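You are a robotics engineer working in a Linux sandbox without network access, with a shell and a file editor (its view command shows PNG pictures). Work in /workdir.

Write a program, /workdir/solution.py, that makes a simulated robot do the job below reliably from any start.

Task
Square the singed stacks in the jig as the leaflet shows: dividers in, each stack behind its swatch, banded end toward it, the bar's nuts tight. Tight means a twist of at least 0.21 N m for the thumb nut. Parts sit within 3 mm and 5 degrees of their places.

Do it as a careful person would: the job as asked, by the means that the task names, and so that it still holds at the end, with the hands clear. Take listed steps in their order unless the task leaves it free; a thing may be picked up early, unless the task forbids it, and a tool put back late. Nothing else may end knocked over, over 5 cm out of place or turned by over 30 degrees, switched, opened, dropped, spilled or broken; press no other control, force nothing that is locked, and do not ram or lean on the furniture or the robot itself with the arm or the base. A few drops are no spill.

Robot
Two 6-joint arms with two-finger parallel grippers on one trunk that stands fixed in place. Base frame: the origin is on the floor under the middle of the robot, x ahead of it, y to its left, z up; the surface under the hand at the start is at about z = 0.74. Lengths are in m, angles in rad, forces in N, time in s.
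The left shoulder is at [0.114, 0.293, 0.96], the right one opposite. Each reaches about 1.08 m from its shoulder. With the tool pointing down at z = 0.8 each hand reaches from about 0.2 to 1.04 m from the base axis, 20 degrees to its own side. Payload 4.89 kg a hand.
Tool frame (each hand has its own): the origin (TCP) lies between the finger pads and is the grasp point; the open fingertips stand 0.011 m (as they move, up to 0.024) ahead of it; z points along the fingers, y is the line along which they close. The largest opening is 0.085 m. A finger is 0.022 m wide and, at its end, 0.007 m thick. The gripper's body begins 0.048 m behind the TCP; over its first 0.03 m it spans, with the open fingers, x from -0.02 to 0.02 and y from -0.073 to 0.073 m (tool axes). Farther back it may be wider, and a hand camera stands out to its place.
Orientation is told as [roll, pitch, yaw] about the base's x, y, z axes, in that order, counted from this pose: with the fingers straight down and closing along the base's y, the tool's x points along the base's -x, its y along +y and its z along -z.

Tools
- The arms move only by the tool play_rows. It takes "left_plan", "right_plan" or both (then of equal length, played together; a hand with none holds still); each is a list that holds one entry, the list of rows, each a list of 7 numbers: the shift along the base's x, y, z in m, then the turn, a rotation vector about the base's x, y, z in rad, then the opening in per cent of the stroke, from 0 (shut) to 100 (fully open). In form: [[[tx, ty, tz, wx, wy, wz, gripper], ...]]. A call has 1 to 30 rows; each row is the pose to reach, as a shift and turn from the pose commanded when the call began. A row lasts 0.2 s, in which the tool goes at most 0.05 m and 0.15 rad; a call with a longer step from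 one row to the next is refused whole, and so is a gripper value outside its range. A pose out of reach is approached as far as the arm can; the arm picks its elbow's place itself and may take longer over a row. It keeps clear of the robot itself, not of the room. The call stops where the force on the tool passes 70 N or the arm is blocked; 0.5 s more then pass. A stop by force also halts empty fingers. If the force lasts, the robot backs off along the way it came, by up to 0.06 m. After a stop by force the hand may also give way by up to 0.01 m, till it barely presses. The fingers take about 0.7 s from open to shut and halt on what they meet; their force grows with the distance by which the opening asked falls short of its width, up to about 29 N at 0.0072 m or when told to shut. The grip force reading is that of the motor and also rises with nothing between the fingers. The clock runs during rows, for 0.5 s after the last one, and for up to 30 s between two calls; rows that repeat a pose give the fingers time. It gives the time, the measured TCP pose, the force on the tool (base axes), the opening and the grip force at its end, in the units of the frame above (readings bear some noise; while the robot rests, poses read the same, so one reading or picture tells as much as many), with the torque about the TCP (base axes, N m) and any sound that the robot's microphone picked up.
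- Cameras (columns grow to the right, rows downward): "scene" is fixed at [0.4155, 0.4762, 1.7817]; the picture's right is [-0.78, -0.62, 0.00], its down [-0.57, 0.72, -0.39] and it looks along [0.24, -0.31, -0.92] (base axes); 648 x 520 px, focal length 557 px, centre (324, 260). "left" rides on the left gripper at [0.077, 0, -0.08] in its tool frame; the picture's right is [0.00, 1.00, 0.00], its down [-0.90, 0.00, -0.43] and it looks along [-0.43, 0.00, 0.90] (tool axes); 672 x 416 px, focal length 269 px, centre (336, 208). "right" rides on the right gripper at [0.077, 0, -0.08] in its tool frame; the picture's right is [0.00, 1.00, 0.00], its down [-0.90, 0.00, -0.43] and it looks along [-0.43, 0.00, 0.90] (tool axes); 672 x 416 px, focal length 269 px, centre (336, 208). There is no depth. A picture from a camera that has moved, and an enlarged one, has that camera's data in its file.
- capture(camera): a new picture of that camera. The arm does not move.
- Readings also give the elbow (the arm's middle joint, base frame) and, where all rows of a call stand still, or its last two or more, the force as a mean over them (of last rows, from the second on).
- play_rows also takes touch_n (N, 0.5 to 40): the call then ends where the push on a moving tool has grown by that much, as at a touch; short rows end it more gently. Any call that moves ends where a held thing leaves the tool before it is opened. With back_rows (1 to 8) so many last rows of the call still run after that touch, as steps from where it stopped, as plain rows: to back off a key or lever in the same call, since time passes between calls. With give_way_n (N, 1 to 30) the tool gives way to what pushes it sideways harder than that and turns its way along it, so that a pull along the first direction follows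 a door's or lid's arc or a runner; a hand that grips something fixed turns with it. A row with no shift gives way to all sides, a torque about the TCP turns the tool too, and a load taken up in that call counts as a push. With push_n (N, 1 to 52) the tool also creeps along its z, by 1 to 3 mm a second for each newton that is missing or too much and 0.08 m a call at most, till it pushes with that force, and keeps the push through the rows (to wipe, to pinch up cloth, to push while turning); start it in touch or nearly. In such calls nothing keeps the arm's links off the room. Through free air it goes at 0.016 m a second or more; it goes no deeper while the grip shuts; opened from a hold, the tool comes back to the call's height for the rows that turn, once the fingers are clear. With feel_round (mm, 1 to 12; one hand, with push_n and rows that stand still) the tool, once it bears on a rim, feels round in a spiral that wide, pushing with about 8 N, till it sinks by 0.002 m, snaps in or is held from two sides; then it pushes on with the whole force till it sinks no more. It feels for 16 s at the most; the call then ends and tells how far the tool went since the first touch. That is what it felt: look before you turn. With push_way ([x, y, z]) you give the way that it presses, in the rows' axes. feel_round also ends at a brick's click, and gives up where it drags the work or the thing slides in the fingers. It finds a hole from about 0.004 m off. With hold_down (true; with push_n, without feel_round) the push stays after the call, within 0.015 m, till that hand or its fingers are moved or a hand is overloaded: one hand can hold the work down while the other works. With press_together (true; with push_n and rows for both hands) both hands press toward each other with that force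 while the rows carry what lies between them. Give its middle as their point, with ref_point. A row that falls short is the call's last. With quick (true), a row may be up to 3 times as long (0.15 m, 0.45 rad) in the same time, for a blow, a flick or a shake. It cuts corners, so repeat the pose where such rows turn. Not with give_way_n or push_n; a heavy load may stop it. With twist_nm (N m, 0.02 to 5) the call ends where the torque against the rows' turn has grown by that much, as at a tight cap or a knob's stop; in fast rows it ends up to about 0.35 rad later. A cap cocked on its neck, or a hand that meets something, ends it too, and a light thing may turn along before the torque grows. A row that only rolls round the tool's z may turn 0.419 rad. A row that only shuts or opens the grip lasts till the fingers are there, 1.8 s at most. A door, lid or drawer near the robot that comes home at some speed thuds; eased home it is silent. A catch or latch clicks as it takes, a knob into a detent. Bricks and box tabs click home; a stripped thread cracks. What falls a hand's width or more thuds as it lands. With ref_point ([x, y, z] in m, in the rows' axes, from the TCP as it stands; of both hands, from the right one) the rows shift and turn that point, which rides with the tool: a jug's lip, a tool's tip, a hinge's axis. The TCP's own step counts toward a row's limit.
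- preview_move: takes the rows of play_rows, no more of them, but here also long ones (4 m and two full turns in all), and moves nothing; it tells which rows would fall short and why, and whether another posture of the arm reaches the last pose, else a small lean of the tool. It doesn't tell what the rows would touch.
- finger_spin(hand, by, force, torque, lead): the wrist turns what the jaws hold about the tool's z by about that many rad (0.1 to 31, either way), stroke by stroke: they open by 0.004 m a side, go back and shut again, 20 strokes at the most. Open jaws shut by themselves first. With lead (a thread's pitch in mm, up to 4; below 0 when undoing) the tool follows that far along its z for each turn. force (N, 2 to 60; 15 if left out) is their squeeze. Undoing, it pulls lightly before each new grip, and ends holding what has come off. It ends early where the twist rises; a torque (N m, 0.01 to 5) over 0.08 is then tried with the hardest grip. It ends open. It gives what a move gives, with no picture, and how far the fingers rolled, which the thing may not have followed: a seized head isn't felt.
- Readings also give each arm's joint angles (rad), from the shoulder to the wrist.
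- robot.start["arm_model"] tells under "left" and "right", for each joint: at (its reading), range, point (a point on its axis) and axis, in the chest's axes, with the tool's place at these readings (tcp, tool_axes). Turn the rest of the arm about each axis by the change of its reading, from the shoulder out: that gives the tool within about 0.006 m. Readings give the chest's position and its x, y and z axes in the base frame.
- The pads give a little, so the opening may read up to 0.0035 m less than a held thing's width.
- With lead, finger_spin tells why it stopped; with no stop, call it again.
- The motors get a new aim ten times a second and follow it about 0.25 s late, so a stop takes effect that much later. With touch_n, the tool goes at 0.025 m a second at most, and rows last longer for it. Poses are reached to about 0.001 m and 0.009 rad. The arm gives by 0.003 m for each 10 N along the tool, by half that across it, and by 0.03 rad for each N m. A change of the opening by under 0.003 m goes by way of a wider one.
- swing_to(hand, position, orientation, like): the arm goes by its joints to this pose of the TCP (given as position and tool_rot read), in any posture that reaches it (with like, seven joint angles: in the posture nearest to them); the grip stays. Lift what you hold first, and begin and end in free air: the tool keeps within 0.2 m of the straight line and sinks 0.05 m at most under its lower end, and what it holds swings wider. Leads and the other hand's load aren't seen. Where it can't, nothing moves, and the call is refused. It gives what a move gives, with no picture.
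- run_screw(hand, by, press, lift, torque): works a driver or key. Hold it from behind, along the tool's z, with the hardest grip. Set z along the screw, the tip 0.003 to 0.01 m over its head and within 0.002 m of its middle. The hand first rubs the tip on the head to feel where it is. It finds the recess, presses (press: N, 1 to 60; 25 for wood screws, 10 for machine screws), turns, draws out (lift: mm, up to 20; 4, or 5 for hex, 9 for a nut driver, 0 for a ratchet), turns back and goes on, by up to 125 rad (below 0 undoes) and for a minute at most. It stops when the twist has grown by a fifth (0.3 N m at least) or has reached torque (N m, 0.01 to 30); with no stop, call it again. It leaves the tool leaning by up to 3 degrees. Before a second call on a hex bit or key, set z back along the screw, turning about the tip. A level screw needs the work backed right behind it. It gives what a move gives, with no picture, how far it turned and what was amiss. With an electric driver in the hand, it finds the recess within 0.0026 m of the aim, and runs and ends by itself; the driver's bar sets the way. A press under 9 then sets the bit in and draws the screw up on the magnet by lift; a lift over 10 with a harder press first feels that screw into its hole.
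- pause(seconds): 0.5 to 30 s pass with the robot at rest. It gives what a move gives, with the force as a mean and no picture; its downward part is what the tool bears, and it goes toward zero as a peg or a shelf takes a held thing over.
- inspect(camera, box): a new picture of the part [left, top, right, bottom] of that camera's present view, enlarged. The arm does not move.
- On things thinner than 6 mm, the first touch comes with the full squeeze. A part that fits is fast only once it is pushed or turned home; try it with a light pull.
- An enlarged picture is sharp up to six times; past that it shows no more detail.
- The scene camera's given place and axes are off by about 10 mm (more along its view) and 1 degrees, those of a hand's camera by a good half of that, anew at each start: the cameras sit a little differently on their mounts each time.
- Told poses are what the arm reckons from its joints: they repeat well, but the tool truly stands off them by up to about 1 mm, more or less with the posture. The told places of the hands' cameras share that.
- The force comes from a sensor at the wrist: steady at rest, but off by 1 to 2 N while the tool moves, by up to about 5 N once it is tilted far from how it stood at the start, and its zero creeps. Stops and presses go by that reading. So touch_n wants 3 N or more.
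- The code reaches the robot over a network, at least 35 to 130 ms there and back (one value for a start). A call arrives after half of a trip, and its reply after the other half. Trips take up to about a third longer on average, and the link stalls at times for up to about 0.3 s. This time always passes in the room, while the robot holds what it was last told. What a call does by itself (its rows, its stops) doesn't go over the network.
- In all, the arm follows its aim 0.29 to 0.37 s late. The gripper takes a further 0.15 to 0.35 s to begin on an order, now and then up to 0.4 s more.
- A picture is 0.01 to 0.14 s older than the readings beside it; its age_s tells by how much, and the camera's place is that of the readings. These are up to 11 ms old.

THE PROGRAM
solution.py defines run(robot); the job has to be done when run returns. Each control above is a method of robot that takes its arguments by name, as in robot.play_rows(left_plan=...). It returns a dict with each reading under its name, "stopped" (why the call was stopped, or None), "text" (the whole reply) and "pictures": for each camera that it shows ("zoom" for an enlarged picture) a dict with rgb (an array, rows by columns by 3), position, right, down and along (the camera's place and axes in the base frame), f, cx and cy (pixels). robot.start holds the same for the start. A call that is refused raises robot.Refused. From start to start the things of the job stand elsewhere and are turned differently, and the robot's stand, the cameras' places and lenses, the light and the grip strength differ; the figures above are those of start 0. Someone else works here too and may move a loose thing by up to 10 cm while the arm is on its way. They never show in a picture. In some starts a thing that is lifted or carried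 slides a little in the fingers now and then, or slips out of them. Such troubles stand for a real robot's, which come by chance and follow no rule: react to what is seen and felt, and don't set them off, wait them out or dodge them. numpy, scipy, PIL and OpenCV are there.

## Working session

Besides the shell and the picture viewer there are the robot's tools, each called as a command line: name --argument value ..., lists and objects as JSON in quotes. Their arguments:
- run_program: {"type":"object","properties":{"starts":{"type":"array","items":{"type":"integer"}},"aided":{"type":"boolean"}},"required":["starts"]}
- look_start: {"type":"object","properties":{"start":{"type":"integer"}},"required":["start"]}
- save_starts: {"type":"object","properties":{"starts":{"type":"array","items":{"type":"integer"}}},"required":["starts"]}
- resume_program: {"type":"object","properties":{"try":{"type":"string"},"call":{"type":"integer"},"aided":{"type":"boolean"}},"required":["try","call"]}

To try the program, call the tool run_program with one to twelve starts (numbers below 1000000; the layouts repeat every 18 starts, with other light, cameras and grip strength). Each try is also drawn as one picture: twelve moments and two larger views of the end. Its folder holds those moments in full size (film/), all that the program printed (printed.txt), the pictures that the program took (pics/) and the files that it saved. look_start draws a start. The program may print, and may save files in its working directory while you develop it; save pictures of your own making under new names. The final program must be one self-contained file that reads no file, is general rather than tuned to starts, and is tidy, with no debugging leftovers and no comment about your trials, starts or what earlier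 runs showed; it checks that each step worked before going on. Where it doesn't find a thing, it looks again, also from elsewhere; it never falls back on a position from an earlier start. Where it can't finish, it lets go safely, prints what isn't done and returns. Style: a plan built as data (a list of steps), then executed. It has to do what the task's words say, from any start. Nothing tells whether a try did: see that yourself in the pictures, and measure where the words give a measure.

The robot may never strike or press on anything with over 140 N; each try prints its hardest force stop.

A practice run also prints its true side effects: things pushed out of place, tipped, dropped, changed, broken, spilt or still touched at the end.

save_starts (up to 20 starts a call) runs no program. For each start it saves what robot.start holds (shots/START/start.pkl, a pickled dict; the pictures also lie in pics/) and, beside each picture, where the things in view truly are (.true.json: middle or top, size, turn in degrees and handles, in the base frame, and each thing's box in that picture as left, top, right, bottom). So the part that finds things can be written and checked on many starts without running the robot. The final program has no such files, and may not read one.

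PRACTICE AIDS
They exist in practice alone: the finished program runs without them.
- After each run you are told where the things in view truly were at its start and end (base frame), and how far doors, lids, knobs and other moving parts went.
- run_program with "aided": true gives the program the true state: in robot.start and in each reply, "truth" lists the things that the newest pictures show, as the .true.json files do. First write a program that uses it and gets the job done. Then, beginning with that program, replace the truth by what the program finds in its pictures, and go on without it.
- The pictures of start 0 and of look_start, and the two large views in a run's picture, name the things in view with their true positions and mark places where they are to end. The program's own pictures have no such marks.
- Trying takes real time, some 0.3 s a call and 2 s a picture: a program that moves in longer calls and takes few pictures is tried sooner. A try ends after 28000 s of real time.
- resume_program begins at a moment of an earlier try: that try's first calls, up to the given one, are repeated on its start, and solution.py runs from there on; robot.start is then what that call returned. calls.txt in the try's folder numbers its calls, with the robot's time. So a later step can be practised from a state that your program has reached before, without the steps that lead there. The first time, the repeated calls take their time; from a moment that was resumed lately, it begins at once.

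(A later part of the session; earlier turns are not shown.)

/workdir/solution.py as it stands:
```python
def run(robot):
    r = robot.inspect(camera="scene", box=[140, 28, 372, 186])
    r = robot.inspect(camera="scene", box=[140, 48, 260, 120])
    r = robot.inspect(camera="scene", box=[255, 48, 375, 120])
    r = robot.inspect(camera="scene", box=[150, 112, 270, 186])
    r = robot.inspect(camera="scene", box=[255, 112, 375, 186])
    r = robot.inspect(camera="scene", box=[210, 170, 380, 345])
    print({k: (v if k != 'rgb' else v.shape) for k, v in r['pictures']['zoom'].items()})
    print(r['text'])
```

run_program --starts '[0]'

```text
start 0: the program ran to its end; ended at 0 s after 6 calls; force stops 0; side effects: none; picture: runs/002_start0/film.png
truly, at the start (base frame, m): squaring jig middle [0.746, 0.179, 0.815], turned 149.0 degrees; black lining stack middle [0.473, -0.057, 0.802], turned -132.0 degrees; blue lining stack middle [0.855, 0.349, 0.802], turned -134.0 degrees; grey lining stack middle [0.564, 0.063, 0.802], turned 65.0 degrees; brown lining stack middle [0.955, 0.453, 0.802], turned -134.0 degrees; divider middle [1.005, 0.504, 0.784], turned -134.0 degrees; divider middle [0.902, 0.398, 0.784], turned -134.0 degrees; divider middle [0.523, 0.0, 0.784], turned -132.0 degrees; clamp bar middle [0.4, -0.094, 0.756], turned -42.0 degrees; thumb nut middle [0.853, 0.552, 0.757], turned 136.0 degrees; thumb nut middle [0.73, 0.452, 0.757], turned -47.0 degrees; divider board middle [0.474, -0.01, 0.75], turned -132.0 degrees; squaring leaflet middle [0.97, -0.011, 0.873], turned -139.0 degrees
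truly, at the end (base frame, m): squaring jig middle [0.746, 0.179, 0.815], turned 149.0 degrees; black lining stack middle [0.473, -0.057, 0.802], turned -132.0 degrees; blue lining stack middle [0.855, 0.349, 0.802], turned -134.0 degrees; grey lining stack middle [0.564, 0.063, 0.802], turned 65.0 degrees; brown lining stack middle [0.955, 0.453, 0.802], turned -134.0 degrees; divider middle [1.005, 0.504, 0.784], turned -134.0 degrees; divider middle [0.902, 0.398, 0.784], turned -134.0 degrees; divider middle [0.523, 0.0, 0.784], turned -132.0 degrees; clamp bar middle [0.4, -0.094, 0.756], turned -42.0 degrees; thumb nut middle [0.853, 0.552, 0.757], turned 136.0 degrees; thumb nut middle [0.73, 0.452, 0.757], turned -47.0 degrees; divider board middle [0.474, -0.01, 0.75], turned -132.0 degrees; squaring leaflet middle [0.97, -0.011, 0.873], turned -139.0 degrees
{'position': array([0.4155, 0.4762, 1.7817]), 'right': array([-0.7834, -0.6215,  0.    ]), 'down': array([-0.5714,  0.7202, -0.3936]), 'along': array([ 0.2446, -0.3083, -0.9193]), 'f': 1654.1, 'cx': 410.2, 'cy': 267.4, 'age_s': 0.047, 'rgb': (520, 648, 3)}
2.97 times; it has an f, cx and cy of its own
```

```bash
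cd /workdir; ls -R runs/002_start0; cat runs/002_start0/calls.txt; python3 -c "
from PIL import Image
import glob
fs=sorted(glob.glob('runs/002_start0/pics/*zoom*.png'))
print(fs)
im=Image.new('RGB',(648*3,520*2))
for i,f in enumerate(fs):
    im.paste(Image.open(f),((i%3)*648,(i//3)*520))
im.save('tmp/a.png')
"
```

```text
runs/002_start0:
calls.txt
film
film.png
pics
printed.txt
solution.py

runs/002_start0/film:
00_0s.png
01_0s.png
02_0s.png
03_0s.png
04_0s.png
05_0s.png
06_0s.png
07_0s.png
08_0s.png
09_0s.png
10_0s.png
11_0s.png

runs/002_start0/pics:
000_left.json
000_left.png
000_right.json
000_right.png
000_scene.json
000_scene.png
001_zoom.json
001_zoom.png
002_zoom.json
002_zoom.png
003_zoom.json
003_zoom.png
004_zoom.json
004_zoom.png
005_zoom.json
005_zoom.png
006_zoom.json
006_zoom.png
1 0.1 s inspect
2 0.1 s inspect
3 0.2 s inspect
4 0.3 s inspect
5 0.4 s inspect
6 0.5 s inspect
['runs/002_start0/pics/001_zoom.png', 'runs/002_start0/pics/002_zoom.png', 'runs/002_start0/pics/003_zoom.png', 'runs/002_start0/pics/004_zoom.png', 'runs/002_start0/pics/005_zoom.png', 'runs/002_start0/pics/006_zoom.png']
```

View /workdir/tmp/a.png

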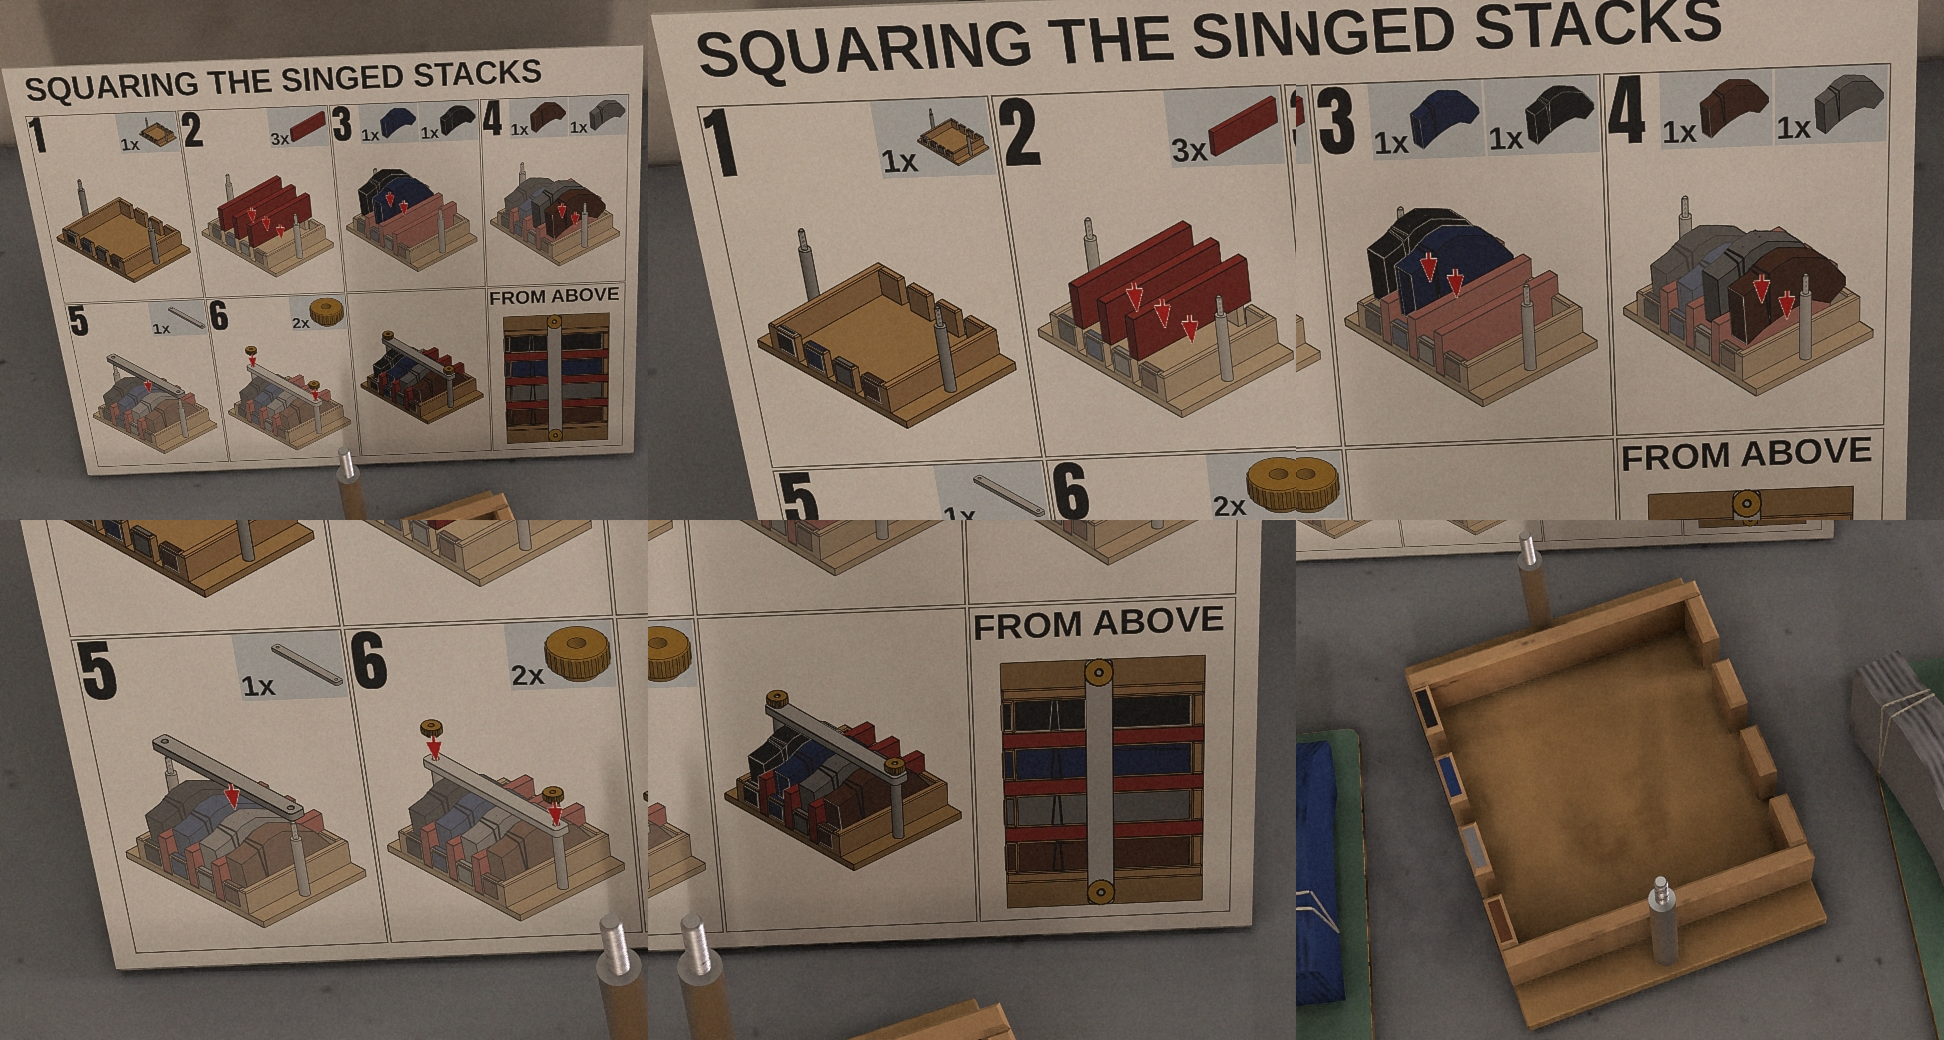

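View /workdir/runs/002_start0/film.png

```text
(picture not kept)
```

```bash
cd /workdir; mkdir -p dev; cat > dev/base.py <<'E'
import numpy as np, pickle, time
from scipy.spatial.transform import Rotation as Rot
DOWN = np.diag([-1., 1., -1.])
def rv(v): return Rot.from_rotvec(np.asarray(v, float)).as_matrix()
def rz(a): return rv([0, 0, a])
def tool(r, h):
    return np.array(r[h + '_position'], float), Rot.from_euler('xyz', r[h + '_tool_rot']).as_matrix() @ DOWN
class A:
    def __init__(s, robot):
        s.robot = robot; s.r = robot.start; s.g = {'left': 100, 'right': 100}; s.log = []
    def go(s, h, p, R=None, g=None, step=0.04, hold=1, **kw):
        p0, R0 = tool(s.r, h)
        if R is None: R = R0
        if g is not None: s.g[h] = g
        d = np.array(p) - p0; w = Rot.from_matrix(R @ R0.T).as_rotvec()
        n = int(max(1, np.ceil(np.linalg.norm(d) / step), np.ceil(np.linalg.norm(w) / 0.14)))
        rows = [[*(d * (i + 1) / n), *(w * (i + 1) / n), s.g[h]] for i in range(n)]
        rows += [rows[-1]] * hold
        s.r = s.robot.play_rows(**{h + '_plan': [[[float(x) for x in r] for r in rows]]}, **kw)
        return s.r
    def shot(s, cam, box=None, tag=''):
        r = s.robot.capture(camera=cam) if box is None else s.robot.inspect(camera=cam, box=box)
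        pic = r['pictures'][cam if box is None else 'zoom']
        s.log.append(dict(cam=cam, pic=pic, tag=tag, read={k: v for k, v in s.r.items() if k != 'pictures'}, truth=r.get('truth')))
        return pic
    def save(s): pickle.dump(s.log, open('log.pkl', 'wb'))
E
cat dev/base.py > solution.py; cat >> solution.py <<'E'
def run(robot):
    a = A(robot)
    print(robot.start.get('truth'))
    r = a.go('right', [0.45, -0.45, 1.08])
    print({k: (v if k != 'pictures' else list(v)) for k, v in r.items()})
    r = a.go('left', [0.75, 0.25, 1.05], rz(-0.8) @ DOWN)
    print({k: (v if k != 'pictures' else list(v)) for k, v in r.items()})
    r = robot.capture(camera='left')
    print({k: (v if k != 'pictures' else list(v)) for k, v in r.items()})
    r = robot.preview_move(left_plan=[[[0.3, 0.25, -0.24, 0, 0, 0, 100]]])
    print({k: (v if k != 'pictures' else list(v)) for k, v in r.items()})
    r = robot.pause(seconds=0.5)
    print({k: (v if k != 'pictures' else list(v)) for k, v in r.items()})
    print([x for x in dir(robot) if not x.startswith('_')])
E
```

```text
(no output)
```

run_program --starts '[3]' --aided true

```text
start 3: the program ran to its end; ended at 8 s after 5 calls; force stops 0; side effects: none; picture: runs/003_start3/film.png
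truly, at the start (base frame, m): squaring jig middle [0.761, 0.156, 0.815], turned -135.0 degrees; black lining stack middle [0.477, -0.053, 0.802], turned -133.0 degrees; blue lining stack middle [0.878, 0.384, 0.802], turned -133.0 degrees; grey lining stack middle [0.576, 0.052, 0.802], turned 47.0 degrees; brown lining stack middle [0.976, 0.49, 0.802], turned -133.0 degrees; divider middle [1.025, 0.542, 0.784], turned -133.0 degrees; divider middle [0.924, 0.434, 0.784], turned -133.0 degrees; divider middle [0.529, 0.003, 0.784], turned -133.0 degrees; clamp bar middle [0.403, -0.087, 0.756], turned -43.0 degrees; thumb nut middle [0.872, 0.586, 0.757], turned 137.0 degrees; thumb nut middle [0.774, 0.456, 0.757], turned 67.0 degrees; divider board middle [0.48, -0.006, 0.75], turned -133.0 degrees; squaring leaflet middle [0.92, -0.069, 0.873], turned -127.0 degrees
truly, at the end (base frame, m): squaring jig middle [0.761, 0.156, 0.815], turned -135.0 degrees; black lining stack middle [0.477, -0.053, 0.802], turned -133.0 degrees; blue lining stack middle [0.878, 0.384, 0.802], turned -133.0 degrees; grey lining stack middle [0.576, 0.052, 0.802], turned 47.0 degrees; brown lining stack middle [0.976, 0.49, 0.802], turned -133.0 degrees; divider middle [1.025, 0.542, 0.784], turned -133.0 degrees; divider middle [0.924, 0.434, 0.784], turned -133.0 degrees; divider middle [0.529, 0.003, 0.784], turned -133.0 degrees; clamp bar middle [0.403, -0.087, 0.756], turned -43.0 degrees; thumb nut middle [0.872, 0.586, 0.757], turned 137.0 degrees; thumb nut middle [0.774, 0.456, 0.757], turned 67.0 degrees; sandal leaflet middle [0.471, -0.698, 0.983], turned -135.0 degrees; squaring leaflet middle [0.92, -0.069, 0.873], turned -127.0 degrees; stack board middle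 [0.93, 0.484, 0.75], turned -133.0 degrees
ool_rot': [0.0, 0.0, 0.0], 'right_ft_force': [0.2, -0.6, 0.1], 'right_mean force': [0.34, -0.58, 0.07], 'right_ft_torque': [0.08, 0.04, 0.01], 'right_grip_width': 0.0852, 'right_gripper_force': 0.1, 'right_joint angles': [-0.426, -0.291, 0.0, 1.979, 1.686, 1.571, -0.426], 'right_elbow': [-0.0491, -0.3631, 1.367], 'chest position': [0.0002, 0.0001, 0.9601], 'chest axes': [[1.0, 0.0, 0.0], [0.0, 1.0, 0.0], [0.0, 0.0, 1.0]], 'truth': [{'name': 'squaring jig', 'centre': [0.761, 0.156, 0.815], 'size': [0.274, 0.206, 0.151], 'yaw': -135.0, 'tilt': 0, 'foot_top_z': [0.74, 0.891]}, {'name': 'black lining stack', 'centre': [0.477, -0.053, 0.802], 'size': [0.032, 0.178, 0.106], 'yaw': -133.0, 'tilt': 0, 'foot_top_z': [0.749, 0.855]}, {'name': 'blue lining stack', 'centre': [0.878, 0.384, 0.802], 'size': [0.032, 0.178, 0.106], 'yaw': -133.0, 'tilt': 0, 'foot_top_z': [0.749, 0.855]}, {'name': 'grey lining stack', 'centre': [0.576, 0.052, 0.802], 'size': [0.032, 0.178, 0.106], 'yaw': 47.0, 'tilt': 0, 'foot_top_z': [0.749, 0.855]}, {'name': 'brown lining stack', 'centre': [0.976, 0.49, 0.802], 'size': [0.032, 0.178, 0.106], 'yaw': -133.0, 'tilt': 0, 'foot_top_z': [0.749, 0.855]}, {'name': 'divider', 'centre': [1.025, 0.542, 0.784], 'size': [0.016, 0.206, 0.07], 'yaw': -133.0, 'tilt': 0, 'foot_top_z': [0.749, 0.819]}, {'name': 'divider', 'centre': [0.924, 0.434, 0.784], 'size': [0.016, 0.206, 0.07], 'yaw': -133.0, 'tilt': 0, 'foot_top_z': [0.749, 0.819]}, {'name': 'divider', 'centre': [0.529, 0.003, 0.784], 'size': [0.016, 0.206, 0.07], 'yaw': -133.0, 'tilt': 0, 'foot_top_z': [0.749, 0.819]}, {'name': 'clamp bar', 'centre': [0.403, -0.087, 0.756], 'size': [0.274, 0.028, 0.014], 'yaw': -43.0, 'tilt': 0, 'foot_top_z': [0.749, 0.763]}, {'name':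 'thumb nut', 'centre': [0.872, 0.586, 0.757], 'size': [0.03, 0.03, 0.017], 'yaw': 137.0, 'tilt': 0, 'foot_top_z': [0.749, 0.766]}, {'name': 'thumb nut', 'centre': [0.774, 0.456, 0.757], 'size': [0.03, 0.03, 0.017], 'yaw': 67.0, 'tilt': 0, 'foot_top_z': [0.749, 0.766]}, {'name': 'sandal leaflet', 'centre': [0.471, -0.698, 0.983], 'size': [0.42, 0.193, 0.265], 'yaw': -135.0, 'tilt': 0, 'foot_top_z': [0.85, 1.115]}, {'name': 'squaring leaflet', 'centre': [0.92, -0.069, 0.873], 'size': [0.42, 0.193, 0.265], 'yaw': -127.0, 'tilt': 0, 'foot_top_z': [0.74, 1.005]}, {'name': 'stack board', 'centre': [0.93, 0.484, 0.75], 'size': [0.28, 0.28, 0.021], 'yaw': -133.0, 'tilt': 0, 'foot_top_z': [0.74, 0.761]}], 'pictures': []}
['Refused', 'start']
```

```bash
cd /workdir; sed -E "s/'truth': \[.*\}\]/TRUTH/" runs/003_start3/printed.txt | sed -n 2,6p | cut -c1-1800; cat runs/003_start3/calls.txt; ls runs/003_start3/pics
```

```text
{'stopped': None, 'text': "t: 3.6\nleft_position: [0.4749, 0.5244, 1.0619]\nleft_tool_rot: [-0.002, 0.002, 0.0]\nleft_ft_force: [0.3, -0.1, -0.2]\nleft_ft_torque: [0.02, 0.03, 0.0]\nleft_grip_width: 0.0852\nleft_gripper_force: 0.2\nleft_joint angles: [-0.565, -0.185, 0.0, 1.944, 1.758, 1.571, -0.565]\nleft_elbow: [-0.0021, 0.372, 1.3781]\nright_position: [0.4494, -0.4496, 1.0801]\nright_tool_rot: [0.0, 0.0, 0.0]\nright_ft_force: [0.4, -0.1, 0.5]\nright_ft_torque: [0.01, 0.07, 0.0]\nright_grip_width: 0.0852\nright_gripper_force: 0.0\nright_joint angles: [-0.428, -0.293, 0.0, 1.979, 1.686, 1.569, -0.428]\nright_elbow: [-0.0491, -0.3631, 1.367]\nright joints allow a turn about the tool's z of: [3.491, -2.618]\nchest position: [0.0002, 0.0001, 0.9601]\nchest axes: [[1.0, 0.0, 0.0], [0.0, 1.0, 0.0], [0.0, 0.0, 1.0]]", 't': 3.6, 'left_position': [0.4749, 0.5244,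 1.0619], 'left_tool_rot': [-0.002, 0.002, 0.0], 'left_ft_force': [0.3, -0.1, -0.2], 'left_ft_torque': [0.02, 0.03, 0.0], 'left_grip_width': 0.0852, 'left_gripper_force': 0.2, 'left_joint angles': [-0.565, -0.185, 0.0, 1.944, 1.758, 1.571, -0.565], 'left_elbow': [-0.0021, 0.372, 1.3781], 'right_position': [0.4494, -0.4496, 1.0801], 'right_tool_rot': [0.0, 0.0, 0.0], 'right_ft_force': [0.4, -0.1, 0.5], 'right_ft_torque': [0.01, 0.07, 0.0], 'right_grip_width': 0.0852, 'right_gripper_force': 0.0, 'right_joint angles': [-0.428, -0.293, 0.0, 1.979, 1.686, 1.569, -0.428], 'right_elbow': [-0.0491, -0.3631, 1.367], "right joints allow a turn about the tool's z of": [3.491, -2.618], 'chest position': [0.0002, 0.0001, 0.9601], 'chest axes': [[1.0, 0.0, 0.0], [0.0, 1.0, 0.0], [0.0, 0.0, 1.0]], TRUTH, 'pictures': []}
{'stopped': None, 'text': "t: 6.7\nleft_position: [0.7496, 0.2497, 1.0498]\nleft_tool_rot: [0.002, 0.002, -0.803]\nleft_ft_force: [-0.3, 0.3, 0.1]\nleft_ft_torque: [-0.04, -0.04, 0.0]\nleft_grip_width: 0.0852\nleft_gripper_force: 0.0\nleft_joint angles: [0.054, 0.51, 0.0, 1.161, 1.672, 1.574, -0.749]\nleft_elbow: [0.2668, 0.4021, 1.331]\nright_position: [0.4495, -0.4496, 1.0801]\nright_tool_rot: [0.0, 0.0, 0.0]\nright_ft_force: [0.1, -0.4, -0.3]\nright_ft_torque: [0.07, 0.02, 0.01]\nright_grip_width: 0.0852\nright_gripper_force: 0.1\nright_joint angles: [-0.426, -0.293, 0.0, 1.979, 1.686, 1.571, -0.426]\nright_elbow: [-0.0491, -0.3631, 1.367]\nleft joints allow a turn about the tool's z of: [2.269, -3.665]\nchest position: [0.0002, 0.0001, 0.9601]\nchest axes: [[1.0, -0.0001, 0.0001], [0.0001, 1.0, -0.0001], [-0.0001, 0.0001, 1.0]]", 't': 6.7, 'left_position': [0.7496, 0.2497, 1.0498], 'left_tool_rot': [0.002, 0.002, -0.803], 'left_ft_force': [-0.3, 0.3, 0.1], 'left_ft_torque':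 [-0.04, -0.04, 0.0], 'left_grip_width': 0.0852, 'left_gripper_force': 0.0, 'left_joint angles': [0.054, 0.51, 0.0, 1.161, 1.672, 1.574, -0.749], 'left_elbow': [0.2668, 0.4021, 1.331], 'right_position': [0.4495, -0.4496, 1.0801], 'right_tool_rot': [0.0, 0.0, 0.0], 'right_ft_force': [0.1, -0.4, -0.3], 'right_ft_torque': [0.07, 0.02, 0.01], 'right_grip_width': 0.0852, 'right_gripper_force': 0.1, 'right_joint angles': [-0.426, -0.293, 0.0, 1.979, 1.686, 1.571, -0.426], 'right_elbow': [-0.0491, -0.3631, 1.367], "left joints allow a turn about the tool's z of": [2.269, -3.665], 'chest position': [0.0002, 0.0001, 0.9601], 'chest axes': [[1.0, -0.0001, 0.0001], [0.0001, 1.0, -0.0001], [-0.0001, 0.0001, 1.0]], TRUTH, 'pictures': []}
{'stopped': None, 'text': 'taken', 'taken': '', TRUTH, 'pictures': ['left']}
{'stopped': None, 'text': 'left hand would fall short: row 1 (row 1: joint 3 at its end (1 is at the shoulder); short by 0.115 m and 0.0 rad; no clear posture reaches the last pose from here)', 'left hand would fall short': 'row 1 (row 1: joint 3 at its end (1 is at the shoulder); short by 0.115 m and 0.0 rad; no clear posture reaches the last pose from here)', TRUTH, 'pictures': []}
{'stopped': None, 'text': 't: 7.9\nleft_position: [0.7495, 0.2498, 1.0498]\nleft_tool_rot: [0.003, 0.0, -0.801]\nleft_ft_force: [-0.4, 0.1, 0.0]\nleft_mean force: [-0.2, 0.23, 0.04]\nleft_ft_torque: [-0.02, -0.06, 0.01]\nleft_grip_width: 0.0852\nleft_gripper_force: 0.0\nleft_joint angles: [0.052, 0.51, 0.0, 1.162, 1.674, 1.574, -0.749]\nleft_elbow: [0.2668, 0.4021, 1.331]\nright_position: [0.4496, -0.4494, 1.08]\nright_tool_rot: [0.0, 0.0, 0.0]\nright_ft_force: [0.2, -0.6, 0.1]\nright_mean force: [0.34, -0.58, 0.07]\nright_ft_torque: [0.08, 0.04, 0.01]\nright_grip_width: 0.0852\nright_gripper_force: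 0.1\nright_joint angles: [-0.426, -0.291, 0.0, 1.979, 1.686, 1.571, -0.426]\nright_elbow: [-0.0491, -0.3631, 1.367]\nchest position: [0.0002, 0.0001, 0.9601]\nchest axes: [[1.0, 0.0, 0.0], [0.0, 1.0, 0.0], [0.0, 0.0, 1.0]]', 't': 7.9, 'left_position': [0.7495, 0.2498, 1.0498], 'left_tool_rot': [0.003, 0.0, -0.801], 'left_ft_force': [-0.4, 0.1, 0.0], 'left_mean force': [-0.2, 0.23, 0.04], 'left_ft_torque': [-0.02, -0.06, 0.01], 'left_grip_width': 0.0852, 'left_gripper_force': 0.0, 'left_joint angles': [0.052, 0.51, 0.0, 1.162, 1.674, 1.574, -0.749], 'left_elbow': [0.2668, 0.4021, 1.331], 'right_position': [0.4496, -0.4494, 1.08], 'right_tool_rot': [0.0, 0.0, 0.0], 'right_ft_force': [0.2, -0.6, 0.1], 'right_mean force': [0.34, -0.58, 0.07], 'right_ft_torque': [0.08, 0.04, 0.01], 'right_grip_width': 0.0852, 'right_gripper_force': 0.1, 'right_joint angles': [-0.426, -0.291, 0.0, 1.979, 1.686, 1.571, -0.426], 'right_elbow': [-0.0491, -0.3631, 1.367], 'chest position': [0.0002, 0.0001, 0.9601], 'chest axes': [[1.0, 0.0, 0.0], [0.0, 1.0, 0.0], [0.0, 0.0, 1.0]], TRUTH, 'pictures': []}
1 3.6 s play_rows
2 6.7 s play_rows
3 6.8 s capture
4 6.8 s preview_move
5 7.9 s pause
000_left.json
000_left.png
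000_right.json
000_right.png
000_scene.json
000_scene.png
004_left.json
004_left.png
```

```bash
cd /workdir; cat >> dev/base.py <<'E'
CAM_P = np.array([0.077, 0, -0.08])
_s = 0.4305; _c = np.sqrt(1 - _s * _s)
CAM_R = np.array([[0, 1, 0], [-_c, 0, -_s], [-_s, 0, _c]]).T
def view(target, dist, yaw, pitch=0.0, roll=0.0):
    R = rz(yaw) @ rv([roll, 0, 0]) @ rv([0, pitch, 0]) @ DOWN
    along = R @ CAM_R[:, 2]
    c = np.array(target) - dist * along
    return c - R @ CAM_P, R
E
cat dev/base.py > solution.py; cat >> solution.py <<'E'
def run(robot):
    a = A(robot)
    d = np.radians
    a.go('right', [0.45, -0.45, 1.08])
    J = [0.761, 0.156, 0.78]
    def v(t, dist, yaw, pitch=0, roll=0, tag='', zooms=()):
        p, R = view(t, dist, d(yaw), d(pitch), d(roll))
        r = a.go('left', p, R, hold=3)
        print(tag, np.round(p, 3), r['left_position'], r['stopped'])
        a.shot('left', tag=tag)
        for z in zooms: a.shot('left', z, tag=tag + 'z')
    quad = [[168, 0, 504, 208], [168, 150, 504, 358]]
    v(J, 0.36, -45, 0, tag='jig', zooms=[[168, 80, 504, 320]])
    for i in range(2):
        p = a.shot('left', tag='rep'); print(p['position'], p['right'], p['down'])
    v(J, 0.32, -45, 25, tag='jig', zooms=[[168, 80, 504, 320]])
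    v(J, 0.32, 0, 10, tag='jig', zooms=[[168, 80, 504, 320]])
    v(J, 0.32, 45, 10, tag='jig', zooms=[[168, 80, 504, 320]])
    v(J, 0.32, 90, 10, tag='jig')
    v(J, 0.32, 135, 25, tag='jig', zooms=[[168, 80, 504, 320]])
    v(J, 0.32, 45, 25, 20, tag='jig')
    v(J, 0.32, -45, 0, 20, tag='jig')
    v(J, 0.32, -90, 10, tag='jig')
    v(J, 0.32, -135, 15, tag='jig', zooms=[[168, 80, 504, 320]])
    v(J, 0.36, -45, -25, tag='jig', zooms=[[168, 80, 504, 320]])
    B = [0.48, -0.006, 0.79]
    v(B, 0.34, -45, 10, tag='rb', zooms=[[168, 80, 504, 320]])
    v(B, 0.34, -135, -10, tag='rb', zooms=[[168, 80, 504, 320]])
    v(B, 0.34, 0, 10, tag='rb')
    v(B, 0.34, 45, 10, tag='rb', zooms=[[168, 80, 504, 320]])
    B = [0.90, 0.46, 0.79]
    v(B, 0.34, 45, -25, tag='lb', zooms=[[168, 80, 504, 320]])
    v(B, 0.34, 0, -15, tag='lb')
    v(B, 0.34, -45, -15, tag='lb', zooms=[[168, 80, 504, 320]])
    B = [0.774, 0.456, 0.757]
    v(B, 0.26, -45, 0, tag='nut', zooms=[[280, 170, 392, 246]])
    v(B, 0.26, 0, -20, tag='nut', zooms=[[280, 170, 392, 246]])
    a.save()
E
```

```text
(no output)
```

run_program --starts '[3]'

```text
start 3: the program ran to its end; ended at 68 s after 57 calls; force stops 0; side effects: none; picture: runs/004_start3/film.png
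truly, at the start (base frame, m): squaring jig middle [0.761, 0.156, 0.815], turned -135.0 degrees; black lining stack middle [0.477, -0.053, 0.802], turned -133.0 degrees; blue lining stack middle [0.878, 0.384, 0.802], turned -133.0 degrees; grey lining stack middle [0.576, 0.052, 0.802], turned 47.0 degrees; brown lining stack middle [0.976, 0.49, 0.802], turned -133.0 degrees; divider middle [1.025, 0.542, 0.784], turned -133.0 degrees; divider middle [0.924, 0.434, 0.784], turned -133.0 degrees; divider middle [0.529, 0.003, 0.784], turned -133.0 degrees; clamp bar middle [0.403, -0.087, 0.756], turned -43.0 degrees; thumb nut middle [0.872, 0.586, 0.757], turned 137.0 degrees; thumb nut middle [0.774, 0.456, 0.757], turned 67.0 degrees; divider board middle [0.48, -0.006, 0.75], turned -133.0 degrees; squaring leaflet middle [0.92, -0.069, 0.873], turned -127.0 degrees
truly, at the end (base frame, m): squaring jig middle [0.761, 0.156, 0.815], turned -135.0 degrees; black lining stack middle [0.477, -0.053, 0.802], turned -133.0 degrees; blue lining stack middle [0.878, 0.384, 0.802], turned -133.0 degrees; grey lining stack middle [0.576, 0.052, 0.802], turned 47.0 degrees; brown lining stack middle [0.976, 0.49, 0.802], turned -133.0 degrees; divider middle [1.025, 0.542, 0.784], turned -133.0 degrees; divider middle [0.924, 0.434, 0.784], turned -133.0 degrees; divider middle [0.529, 0.003, 0.784], turned -133.0 degrees; clamp bar middle [0.403, -0.087, 0.756], turned -43.0 degrees; thumb nut middle [0.872, 0.586, 0.757], turned 137.0 degrees; thumb nut middle [0.774, 0.456, 0.757], turned 67.0 degrees; stack board middle [0.93, 0.484, 0.75], turned -133.0 degrees; sandal leaflet middle [0.471, -0.698, 0.983], turned -135.0 degrees
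jig [0.706 0.211 1.025] [0.7059, 0.211, 1.0251] None
[0.6509 0.2652 1.1051] [0.7078 0.7065 0.    ] [ 0.6385 -0.6397  0.428 ]
[0.6509 0.2652 1.1051] [0.7077 0.7065 0.    ] [ 0.6385 -0.6396  0.428 ]
jig [0.784 0.133 0.995] [0.7819, 0.1347, 0.9957] None
jig [0.737 0.156 0.996] [0.7367, 0.1564, 0.996] None
jig [0.744 0.139 0.996] [0.7446, 0.1392, 0.996] None
jig [0.761 0.132 0.996] [0.7606, 0.1326, 0.9967] None
jig [0.738 0.179 0.995] [0.7379, 0.1796, 0.9946] None
jig [0.836 0.127 0.982] [0.8125, 0.1393, 0.9851] None
jig [0.668 0.148 0.976] [0.6668, 0.1487, 0.9757] None
jig [0.761 0.18  0.996] [0.7611, 0.1798, 0.996] None
jig [0.764 0.159 0.997] [0.7647, 0.1596, 0.9972] None
jig [0.638 0.279 0.969] [0.6377, 0.2792, 0.9688] None
rb [0.46  0.014 1.025] [0.4594, 0.0139, 1.0256] None
rb [0.556 0.07  1.001] [0.5562, 0.0705, 1.0022] None
rb [ 0.451 -0.006  1.025] [0.4515, -0.0061, 1.0252] None
rb [ 0.46  -0.026  1.025] [0.4597, -0.0263, 1.0248] None
lb [0.788 0.348 0.966] [0.7876, 0.3478, 0.9668] None
lb [0.774 0.46  0.991] [0.7741, 0.4601, 0.9913] None
lb [0.811 0.549 0.991] [0.8113, 0.5487, 0.9915] None
nut [0.749 0.481 0.912] [0.7487, 0.4804, 0.9113] None
nut [0.688 0.456 0.89 ] [0.6889, 0.4559, 0.8902] None
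```

```bash
cd /workdir; ls runs/004_start3; cat > dev/sheet.py <<'E'
import numpy as np, cv2
def sheet(ims, path, cols=3, scale=1.0, labels=None):
    h=max(i.shape[0] for i in ims); w=max(i.shape[1] for i in ims)
    rows=(len(ims)+cols-1)//cols
    S=np.zeros((rows*h,cols*w,3),np.uint8)
    for k,i in enumerate(ims):
        i=np.ascontiguousarray(i).copy()
        if i.ndim==2: i=cv2.cvtColor(i,cv2.COLOR_GRAY2RGB)
        if labels is not None: cv2.putText(i,str(labels[k]),(5,20),0,0.6,(255,255,0),2)
        S[(k//cols)*h:(k//cols)*h+i.shape[0],(k%cols)*w:(k%cols)*w+i.shape[1]]=i
    if scale!=1: S=cv2.resize(S,None,fx=scale,fy=scale,interpolation=cv2.INTER_AREA if scale<1 else cv2.INTER_CUBIC)
    cv2.imwrite(path,S[...,::-1])
E
cd dev; python3 -c "
import pickle
from sheet import *
L=pickle.load(open('../runs/004_start3/log.pkl','rb'))
print([(i,l['tag'],l['pic']['f']) for i,l in enumerate(L)])
k=[i for i,l in enumerate(L) if l['tag']=='jigz']
k=[0]+k[:5]
sheet([L[i]['pic']['rgb'] for i in k],'../tmp/a.png',3,labels=k)
k=[i for i,l in enumerate(L) if l['tag'] in('rbz','lbz','nutz')][:6]
sheet([L[i]['pic']['rgb'] for i in k],'../tmp/b.png',3,labels=k)
"
```

```text
calls.txt
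film
film.png
log.pkl
pics
printed.txt
solution.py
[(0, 'jig', 269.3), (1, 'jigz', 466.8), (2, 'rep', 269.3), (3, 'rep', 269.3), (4, 'jig', 269.3), (5, 'jigz', 466.8), (6, 'jig', 269.3), (7, 'jigz', 466.8), (8, 'jig', 269.3), (9, 'jigz', 466.8), (10, 'jig', 269.3), (11, 'jig', 269.3), (12, 'jigz', 466.8), (13, 'jig', 269.3), (14, 'jig', 269.3), (15, 'jig', 269.3), (16, 'jig', 269.3), (17, 'jigz', 466.8), (18, 'jig', 269.3), (19, 'jigz', 466.8), (20, 'rb', 269.3), (21, 'rbz', 466.8), (22, 'rb', 269.3), (23, 'rbz', 466.8), (24, 'rb', 269.3), (25, 'rb', 269.3), (26, 'rbz', 466.8), (27, 'lb', 269.3), (28, 'lbz', 466.8), (29, 'lb', 269.3), (30, 'lb', 269.3), (31, 'lbz', 466.8), (32, 'nut', 269.3), (33, 'nutz', 1474.0), (34, 'nut', 269.3), (35, 'nutz', 1474.0)]
```

View /workdir/tmp/a.png

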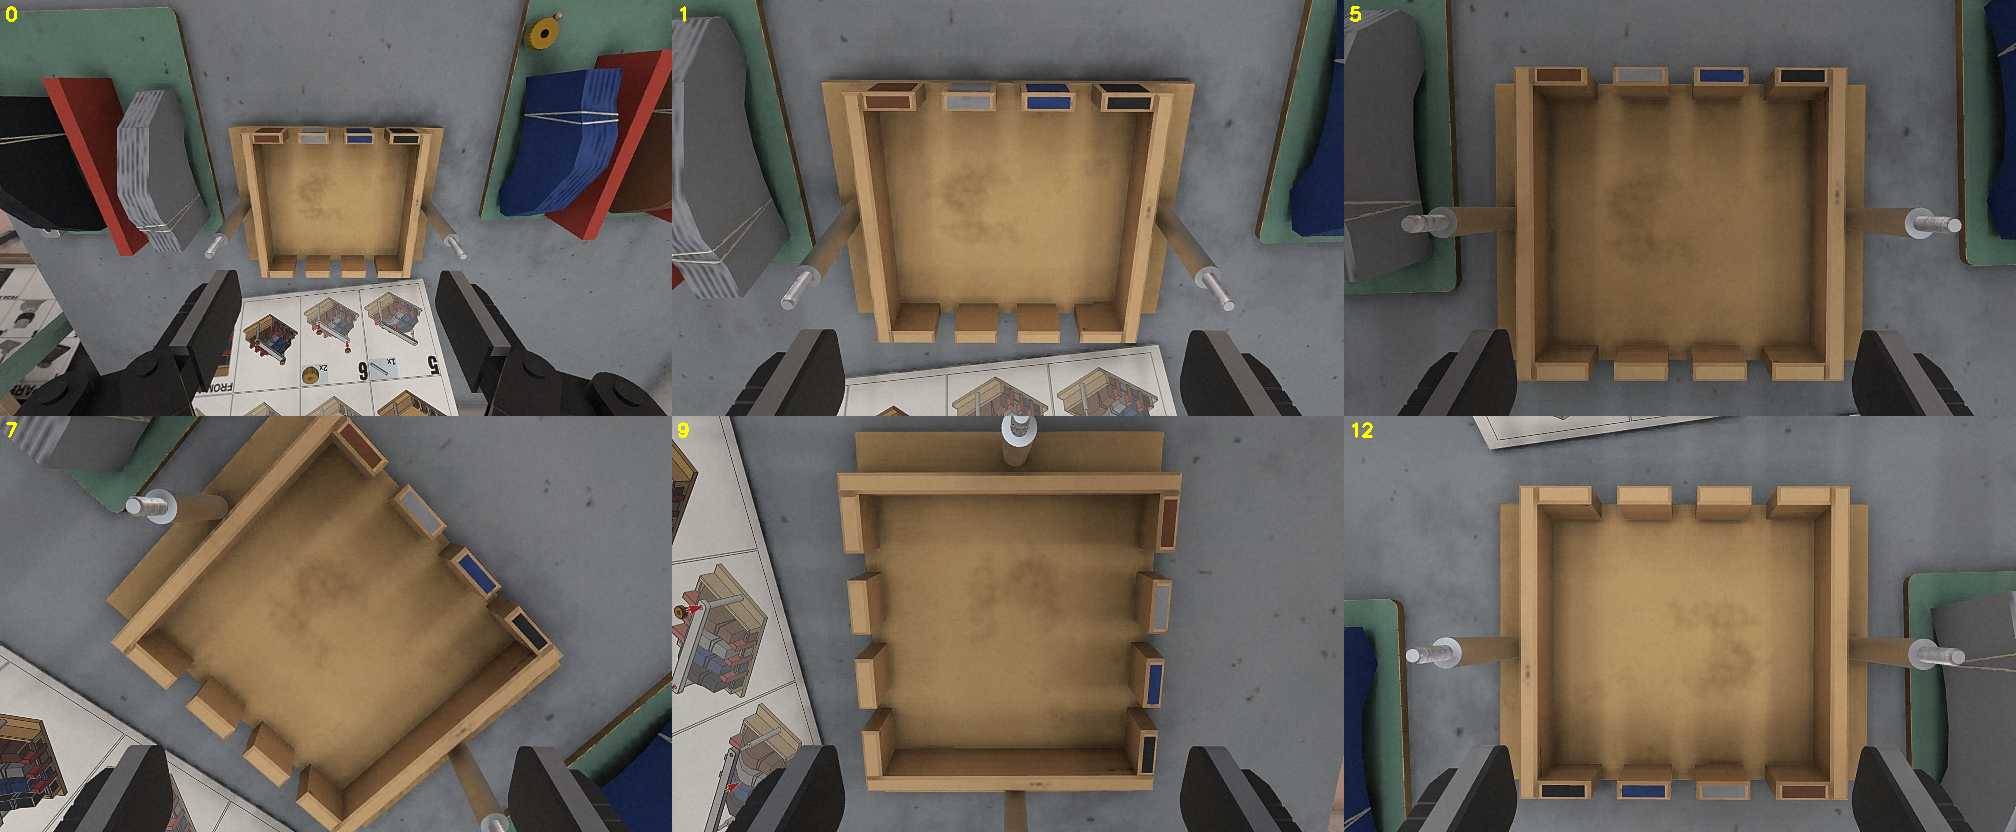

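View /workdir/tmp/b.png

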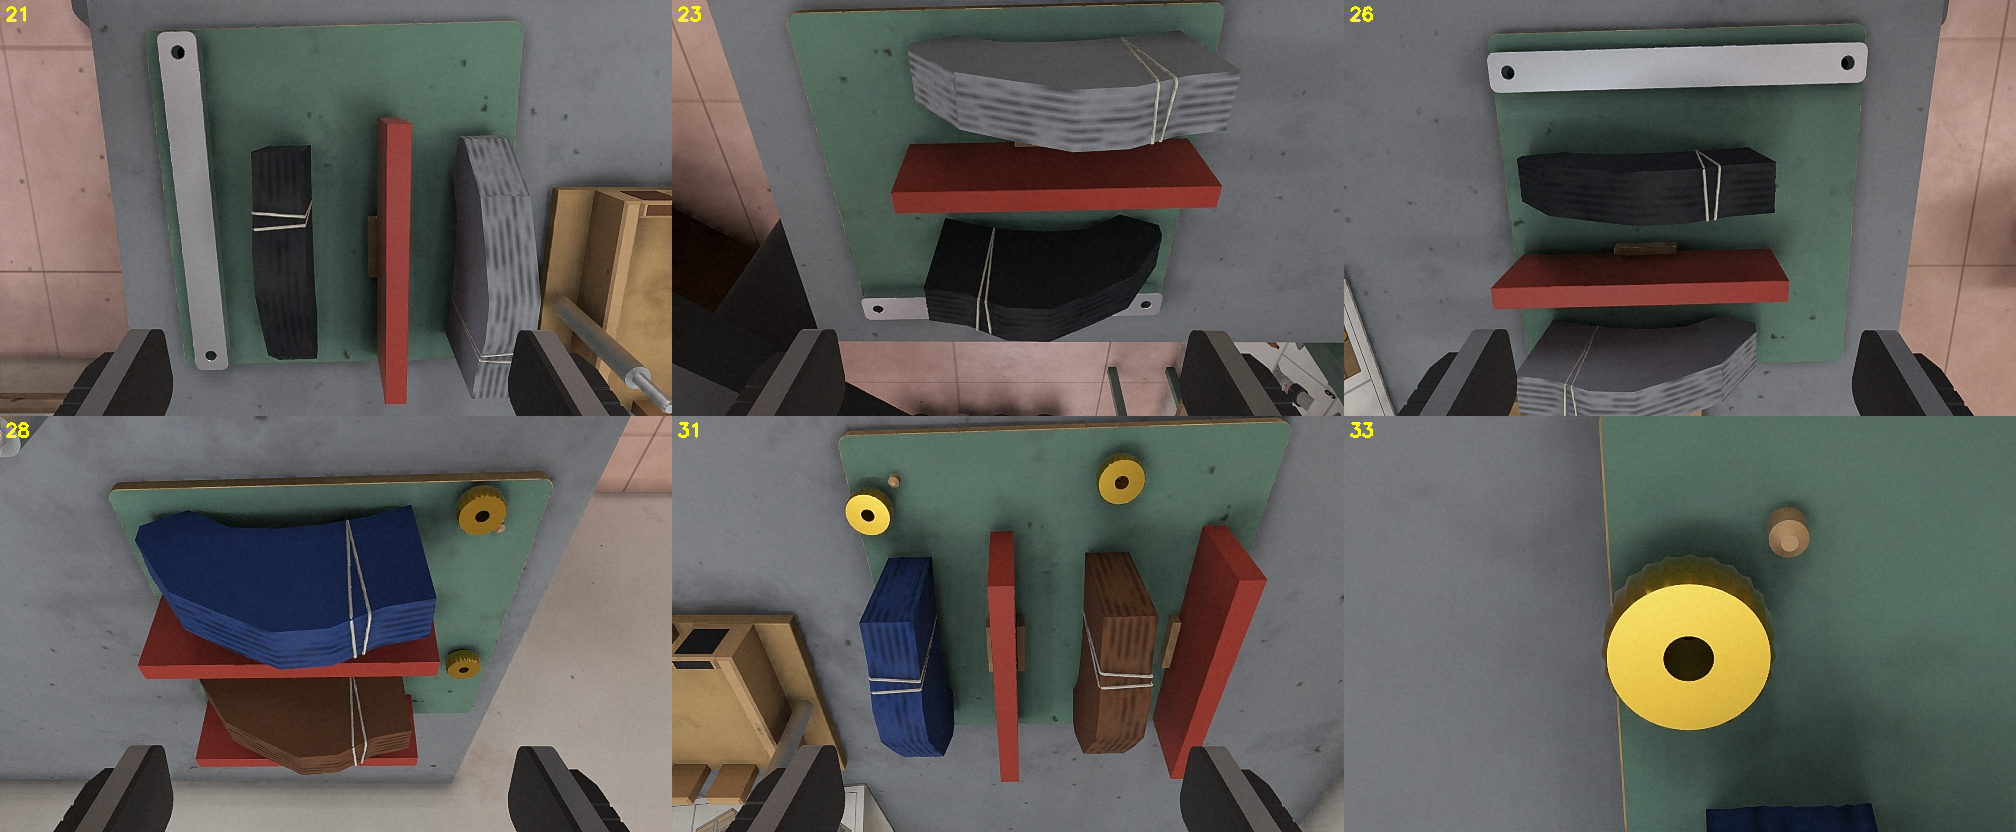

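```bash
cd /workdir/dev; cat > ba.py <<'E'
import pickle, numpy as np, cv2, sys
from base import *
from scipy.optimize import least_squares
from scipy.sparse import lil_matrix
def camR(p):
    M=np.array([p['right'],p['down'],p['along']]).T
    u,_,vt=np.linalg.svd(M); return u@vt
def matches(L,idx):
    sift=cv2.SIFT_create(3000,contrastThreshold=0.01)
    F={}
    for i in idx:
        g=cv2.cvtColor(L[i]['pic']['rgb'],cv2.COLOR_RGB2GRAY)
        k,d=sift.detectAndCompute(g,None); p=L[i]['pic']
        uv=np.array([x.pt for x in k])
        F[i]=(np.c_[(uv[:,0]+0.25-p['cx'])/p['f'],(uv[:,1]+0.25-p['cy'])/p['f'],np.ones(len(uv))],d)
    M=[]
    bf=cv2.BFMatcher()
    for a in idx:
        for b in idx:
            if b<=a: continue
            pa,pb=L[a]['pic'],L[b]['pic']
            if np.linalg.norm(pa['position']-pb['position'])<0.03: continue
            m=[x for x,y in bf.knnMatch(F[a][1],F[b][1],k=2) if x.distance<0.7*y.distance]
            for x in m:
                ra=camR(pa)@F[a][0][x.queryIdx]; rb=camR(pb)@F[b][0][x.trainIdx]
                ra/=np.linalg.norm(ra); rb/=np.linalg.norm(rb)
                t=np.linalg.lstsq(np.c_[ra,-rb],pb['position']-pa['position'],rcond=None)[0]
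                A_=pa['position']+t[0]*ra; B_=pb['position']+t[1]*rb
                if np.linalg.norm(A_-B_)<0.025 and 0.7<A_[2]<1.0 and t.min()>0.12 and ra@rb<0.995:
                    M.append((a,b,*F[a][0][x.queryIdx],*F[b][0][x.trainIdx]))
    return np.array(M)
if __name__=='__main__':
    L=pickle.load(open(sys.argv[1],'rb'))
    idx=[i for i,l in enumerate(L) if l['tag']!='rep' and l['cam']=='left']
    M=matches(L,idx); print(len(M)); np.save('../tmp/M.npy',M)
    P=np.array([l['pic']['position'] for l in L]); Rs=np.array([camR(l['pic']) for l in L])
    a=M[:,0].astype(int); b=M[:,1].astype(int)
    def res(x,full=False):
        R=Rs@rv(x[3:6]); C=P+Rs@x[:3]
        def ray(i,m):
            m=m.copy(); r2=(m[:,:2]**2).sum(1,keepdims=True)
            if len(x)>6: m[:,:2]*=(1+x[6]+x[7]*r2); m[:,0]+=x[8]; m[:,1]+=x[9]
            r=np.einsum('nij,nj->ni',R[i],m); return r/np.linalg.norm(r,axis=1,keepdims=True)
        ra=ray(a,M[:,2:5]); rb=ray(b,M[:,5:8])
        n=np.cross(ra,rb); n/=np.linalg.norm(n,axis=1,keepdims=True)
        return ((C[b]-C[a])*n).sum(1)*1000
    for n in (6,10):
        x=np.zeros(n)
        for fs in (3,1,0.4):
            s=least_squares(res,x,loss='cauchy',f_scale=fs); x=s.x
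        r=res(x); print(np.round(x*1000,2),np.median(np.abs(r)),(np.abs(r)<1).mean())
        print(np.round(np.sqrt(np.diag(np.linalg.inv(s.jac.T@s.jac)))*1000*0.3,2))
        if n==6: np.save(sys.argv[1].replace('log.pkl','he.npy'),x)
E
python3 ba.py ../runs/004_start3/log.pkl
```

```text
6866
[-1.62 -3.55 -0.41 -1.69  2.2  -3.  ] 0.41546414074605276 0.7408971744829596
[0.03 0.03 0.04 0.09 0.08 0.07]
[-1.75 -3.62 -0.68 -1.84  1.81 -2.92 -1.27  0.17  0.86  0.06] 0.40960497503197446 0.7406058840664143
[0.04 0.05 0.1  0.15 0.1  0.08 0.34 0.24 0.11 0.22]
```

```bash
cd /workdir/dev; cat > ba2.py <<'E'
from ba import *
L=pickle.load(open(sys.argv[1],'rb')); M=np.load('../tmp/M.npy'); he=np.load(sys.argv[1].replace('log.pkl','he.npy'))
P=np.array([l['pic']['position'] for l in L]); Rs=np.array([camR(l['pic']) for l in L])
a=M[:,0].astype(int); b=M[:,1].astype(int)
grp=np.cumsum([0]+[np.linalg.norm(P[i]-P[i-1])>0.003 for i in range(1,len(P))]); G=grp.max()+1
def poses(x):
    d=x[6:6+6*G].reshape(G,6)[grp]
    R=Rot.from_rotvec(d[:,3:]).as_matrix()@Rs@rv(x[3:6]); C=P+Rs@x[:3]+d[:,:3]
    return R,C
def res(x,prior=True):
    R,C=poses(x)
    def ray(i,m):
        m=m.copy(); f=np.array([L[k]['pic']['f'] for k in range(len(L))])[i]
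        m[:,0]+=x[-2]/f; m[:,1]+=x[-1]/f
        r=np.einsum('nij,nj->ni',R[i],m); return r/np.linalg.norm(r,axis=1,keepdims=True)
    ra=ray(a,M[:,2:5]); rb=ray(b,M[:,5:8])
    n=np.cross(ra,rb); n/=np.linalg.norm(n,axis=1,keepdims=True)
    r=((C[b]-C[a])*n).sum(1)*1000
    if not prior: return r
    d=x[6:6+6*G].reshape(G,6)
    return np.r_[r,(d[:,:3]*300).ravel(),(d[:,3:]*150).ravel()]
x=np.r_[he,np.zeros(6*G+2)]
for fs in (0.6,0.3):
    x=least_squares(res,x,loss='cauchy',f_scale=fs,max_nfev=25).x
r=res(x,False); print(np.round(x[:6]*1000,2),x[-2:],np.median(np.abs(r)),(np.abs(r)<1).mean())
np.set_printoptions(suppress=True,linewidth=150)
print(np.round(x[6:6+6*G].reshape(G,6)*1000,2))
R,C=poses(x)
V=[dict(rgb=l['pic']['rgb'],C=C[i],R=R[i],f=l['pic']['f'],cx=l['pic']['cx']-x[-2],cy=l['pic']['cy']-x[-1],tag=l['tag']) for i,l in enumerate(L)]
pickle.dump(V,open(sys.argv[1].replace('log.pkl','views.pkl'),'wb'))
E
time python3 ba2.py ../runs/004_start3/log.pkl
```

```text
[  -17.78    74.5    114.42   161.85   187.3  -1096.75] [-3.1274202  -8.68673231] 0.007714520955468038 1.0
[[   1.79   -0.06  -35.82   -0.04    0.06   -0.04]
 [ -74.31   76.39   10.31    0.03    0.     -0.01]
 [ -54.41   32.02    0.05    0.01   -0.02    0.  ]
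 [ -63.23   15.59   -0.17    0.03   -0.06   -0.01]
 [ -55.6    -2.87   -0.66    0.02   -0.03    0.  ]
 [   0.28  -49.95   11.97   -0.08    0.05   -0.  ]
 [-119.19    0.21   23.92    0.01   -0.      0.  ]
 [  41.85   63.78   19.64    0.01    0.02    0.01]
 [ -20.31   30.76   -0.14    0.01   -0.03   -0.  ]
 [  -0.36   26.85    2.37    0.01   -0.      0.01]
 [  75.54  -73.42    3.86   -0.01    0.02   -0.01]
 [ 247.55  197.36  -29.73    0.      0.      0.  ]
 [ 205.93  113.29  -19.99    0.     -0.     -0.  ]
 [ 230.95  194.47  -29.31    0.      0.      0.  ]
 [ 222.1   181.04  -28.86    0.      0.      0.  ]
 [ -99.95 -187.51    6.18    0.      0.      0.  ]
 [ -87.29 -271.98  -12.41    0.      0.01   -0.  ]
 [-101.21 -340.23  -12.42   -0.01   -0.01    0.  ]
 [ -40.99 -269.46   77.28   -0.      0.     -0.  ]
 [  -0.26 -267.81   85.81    0.      0.      0.  ]]
real	0m10.829s
user	0m18.537s
sys	0m0.140s
```

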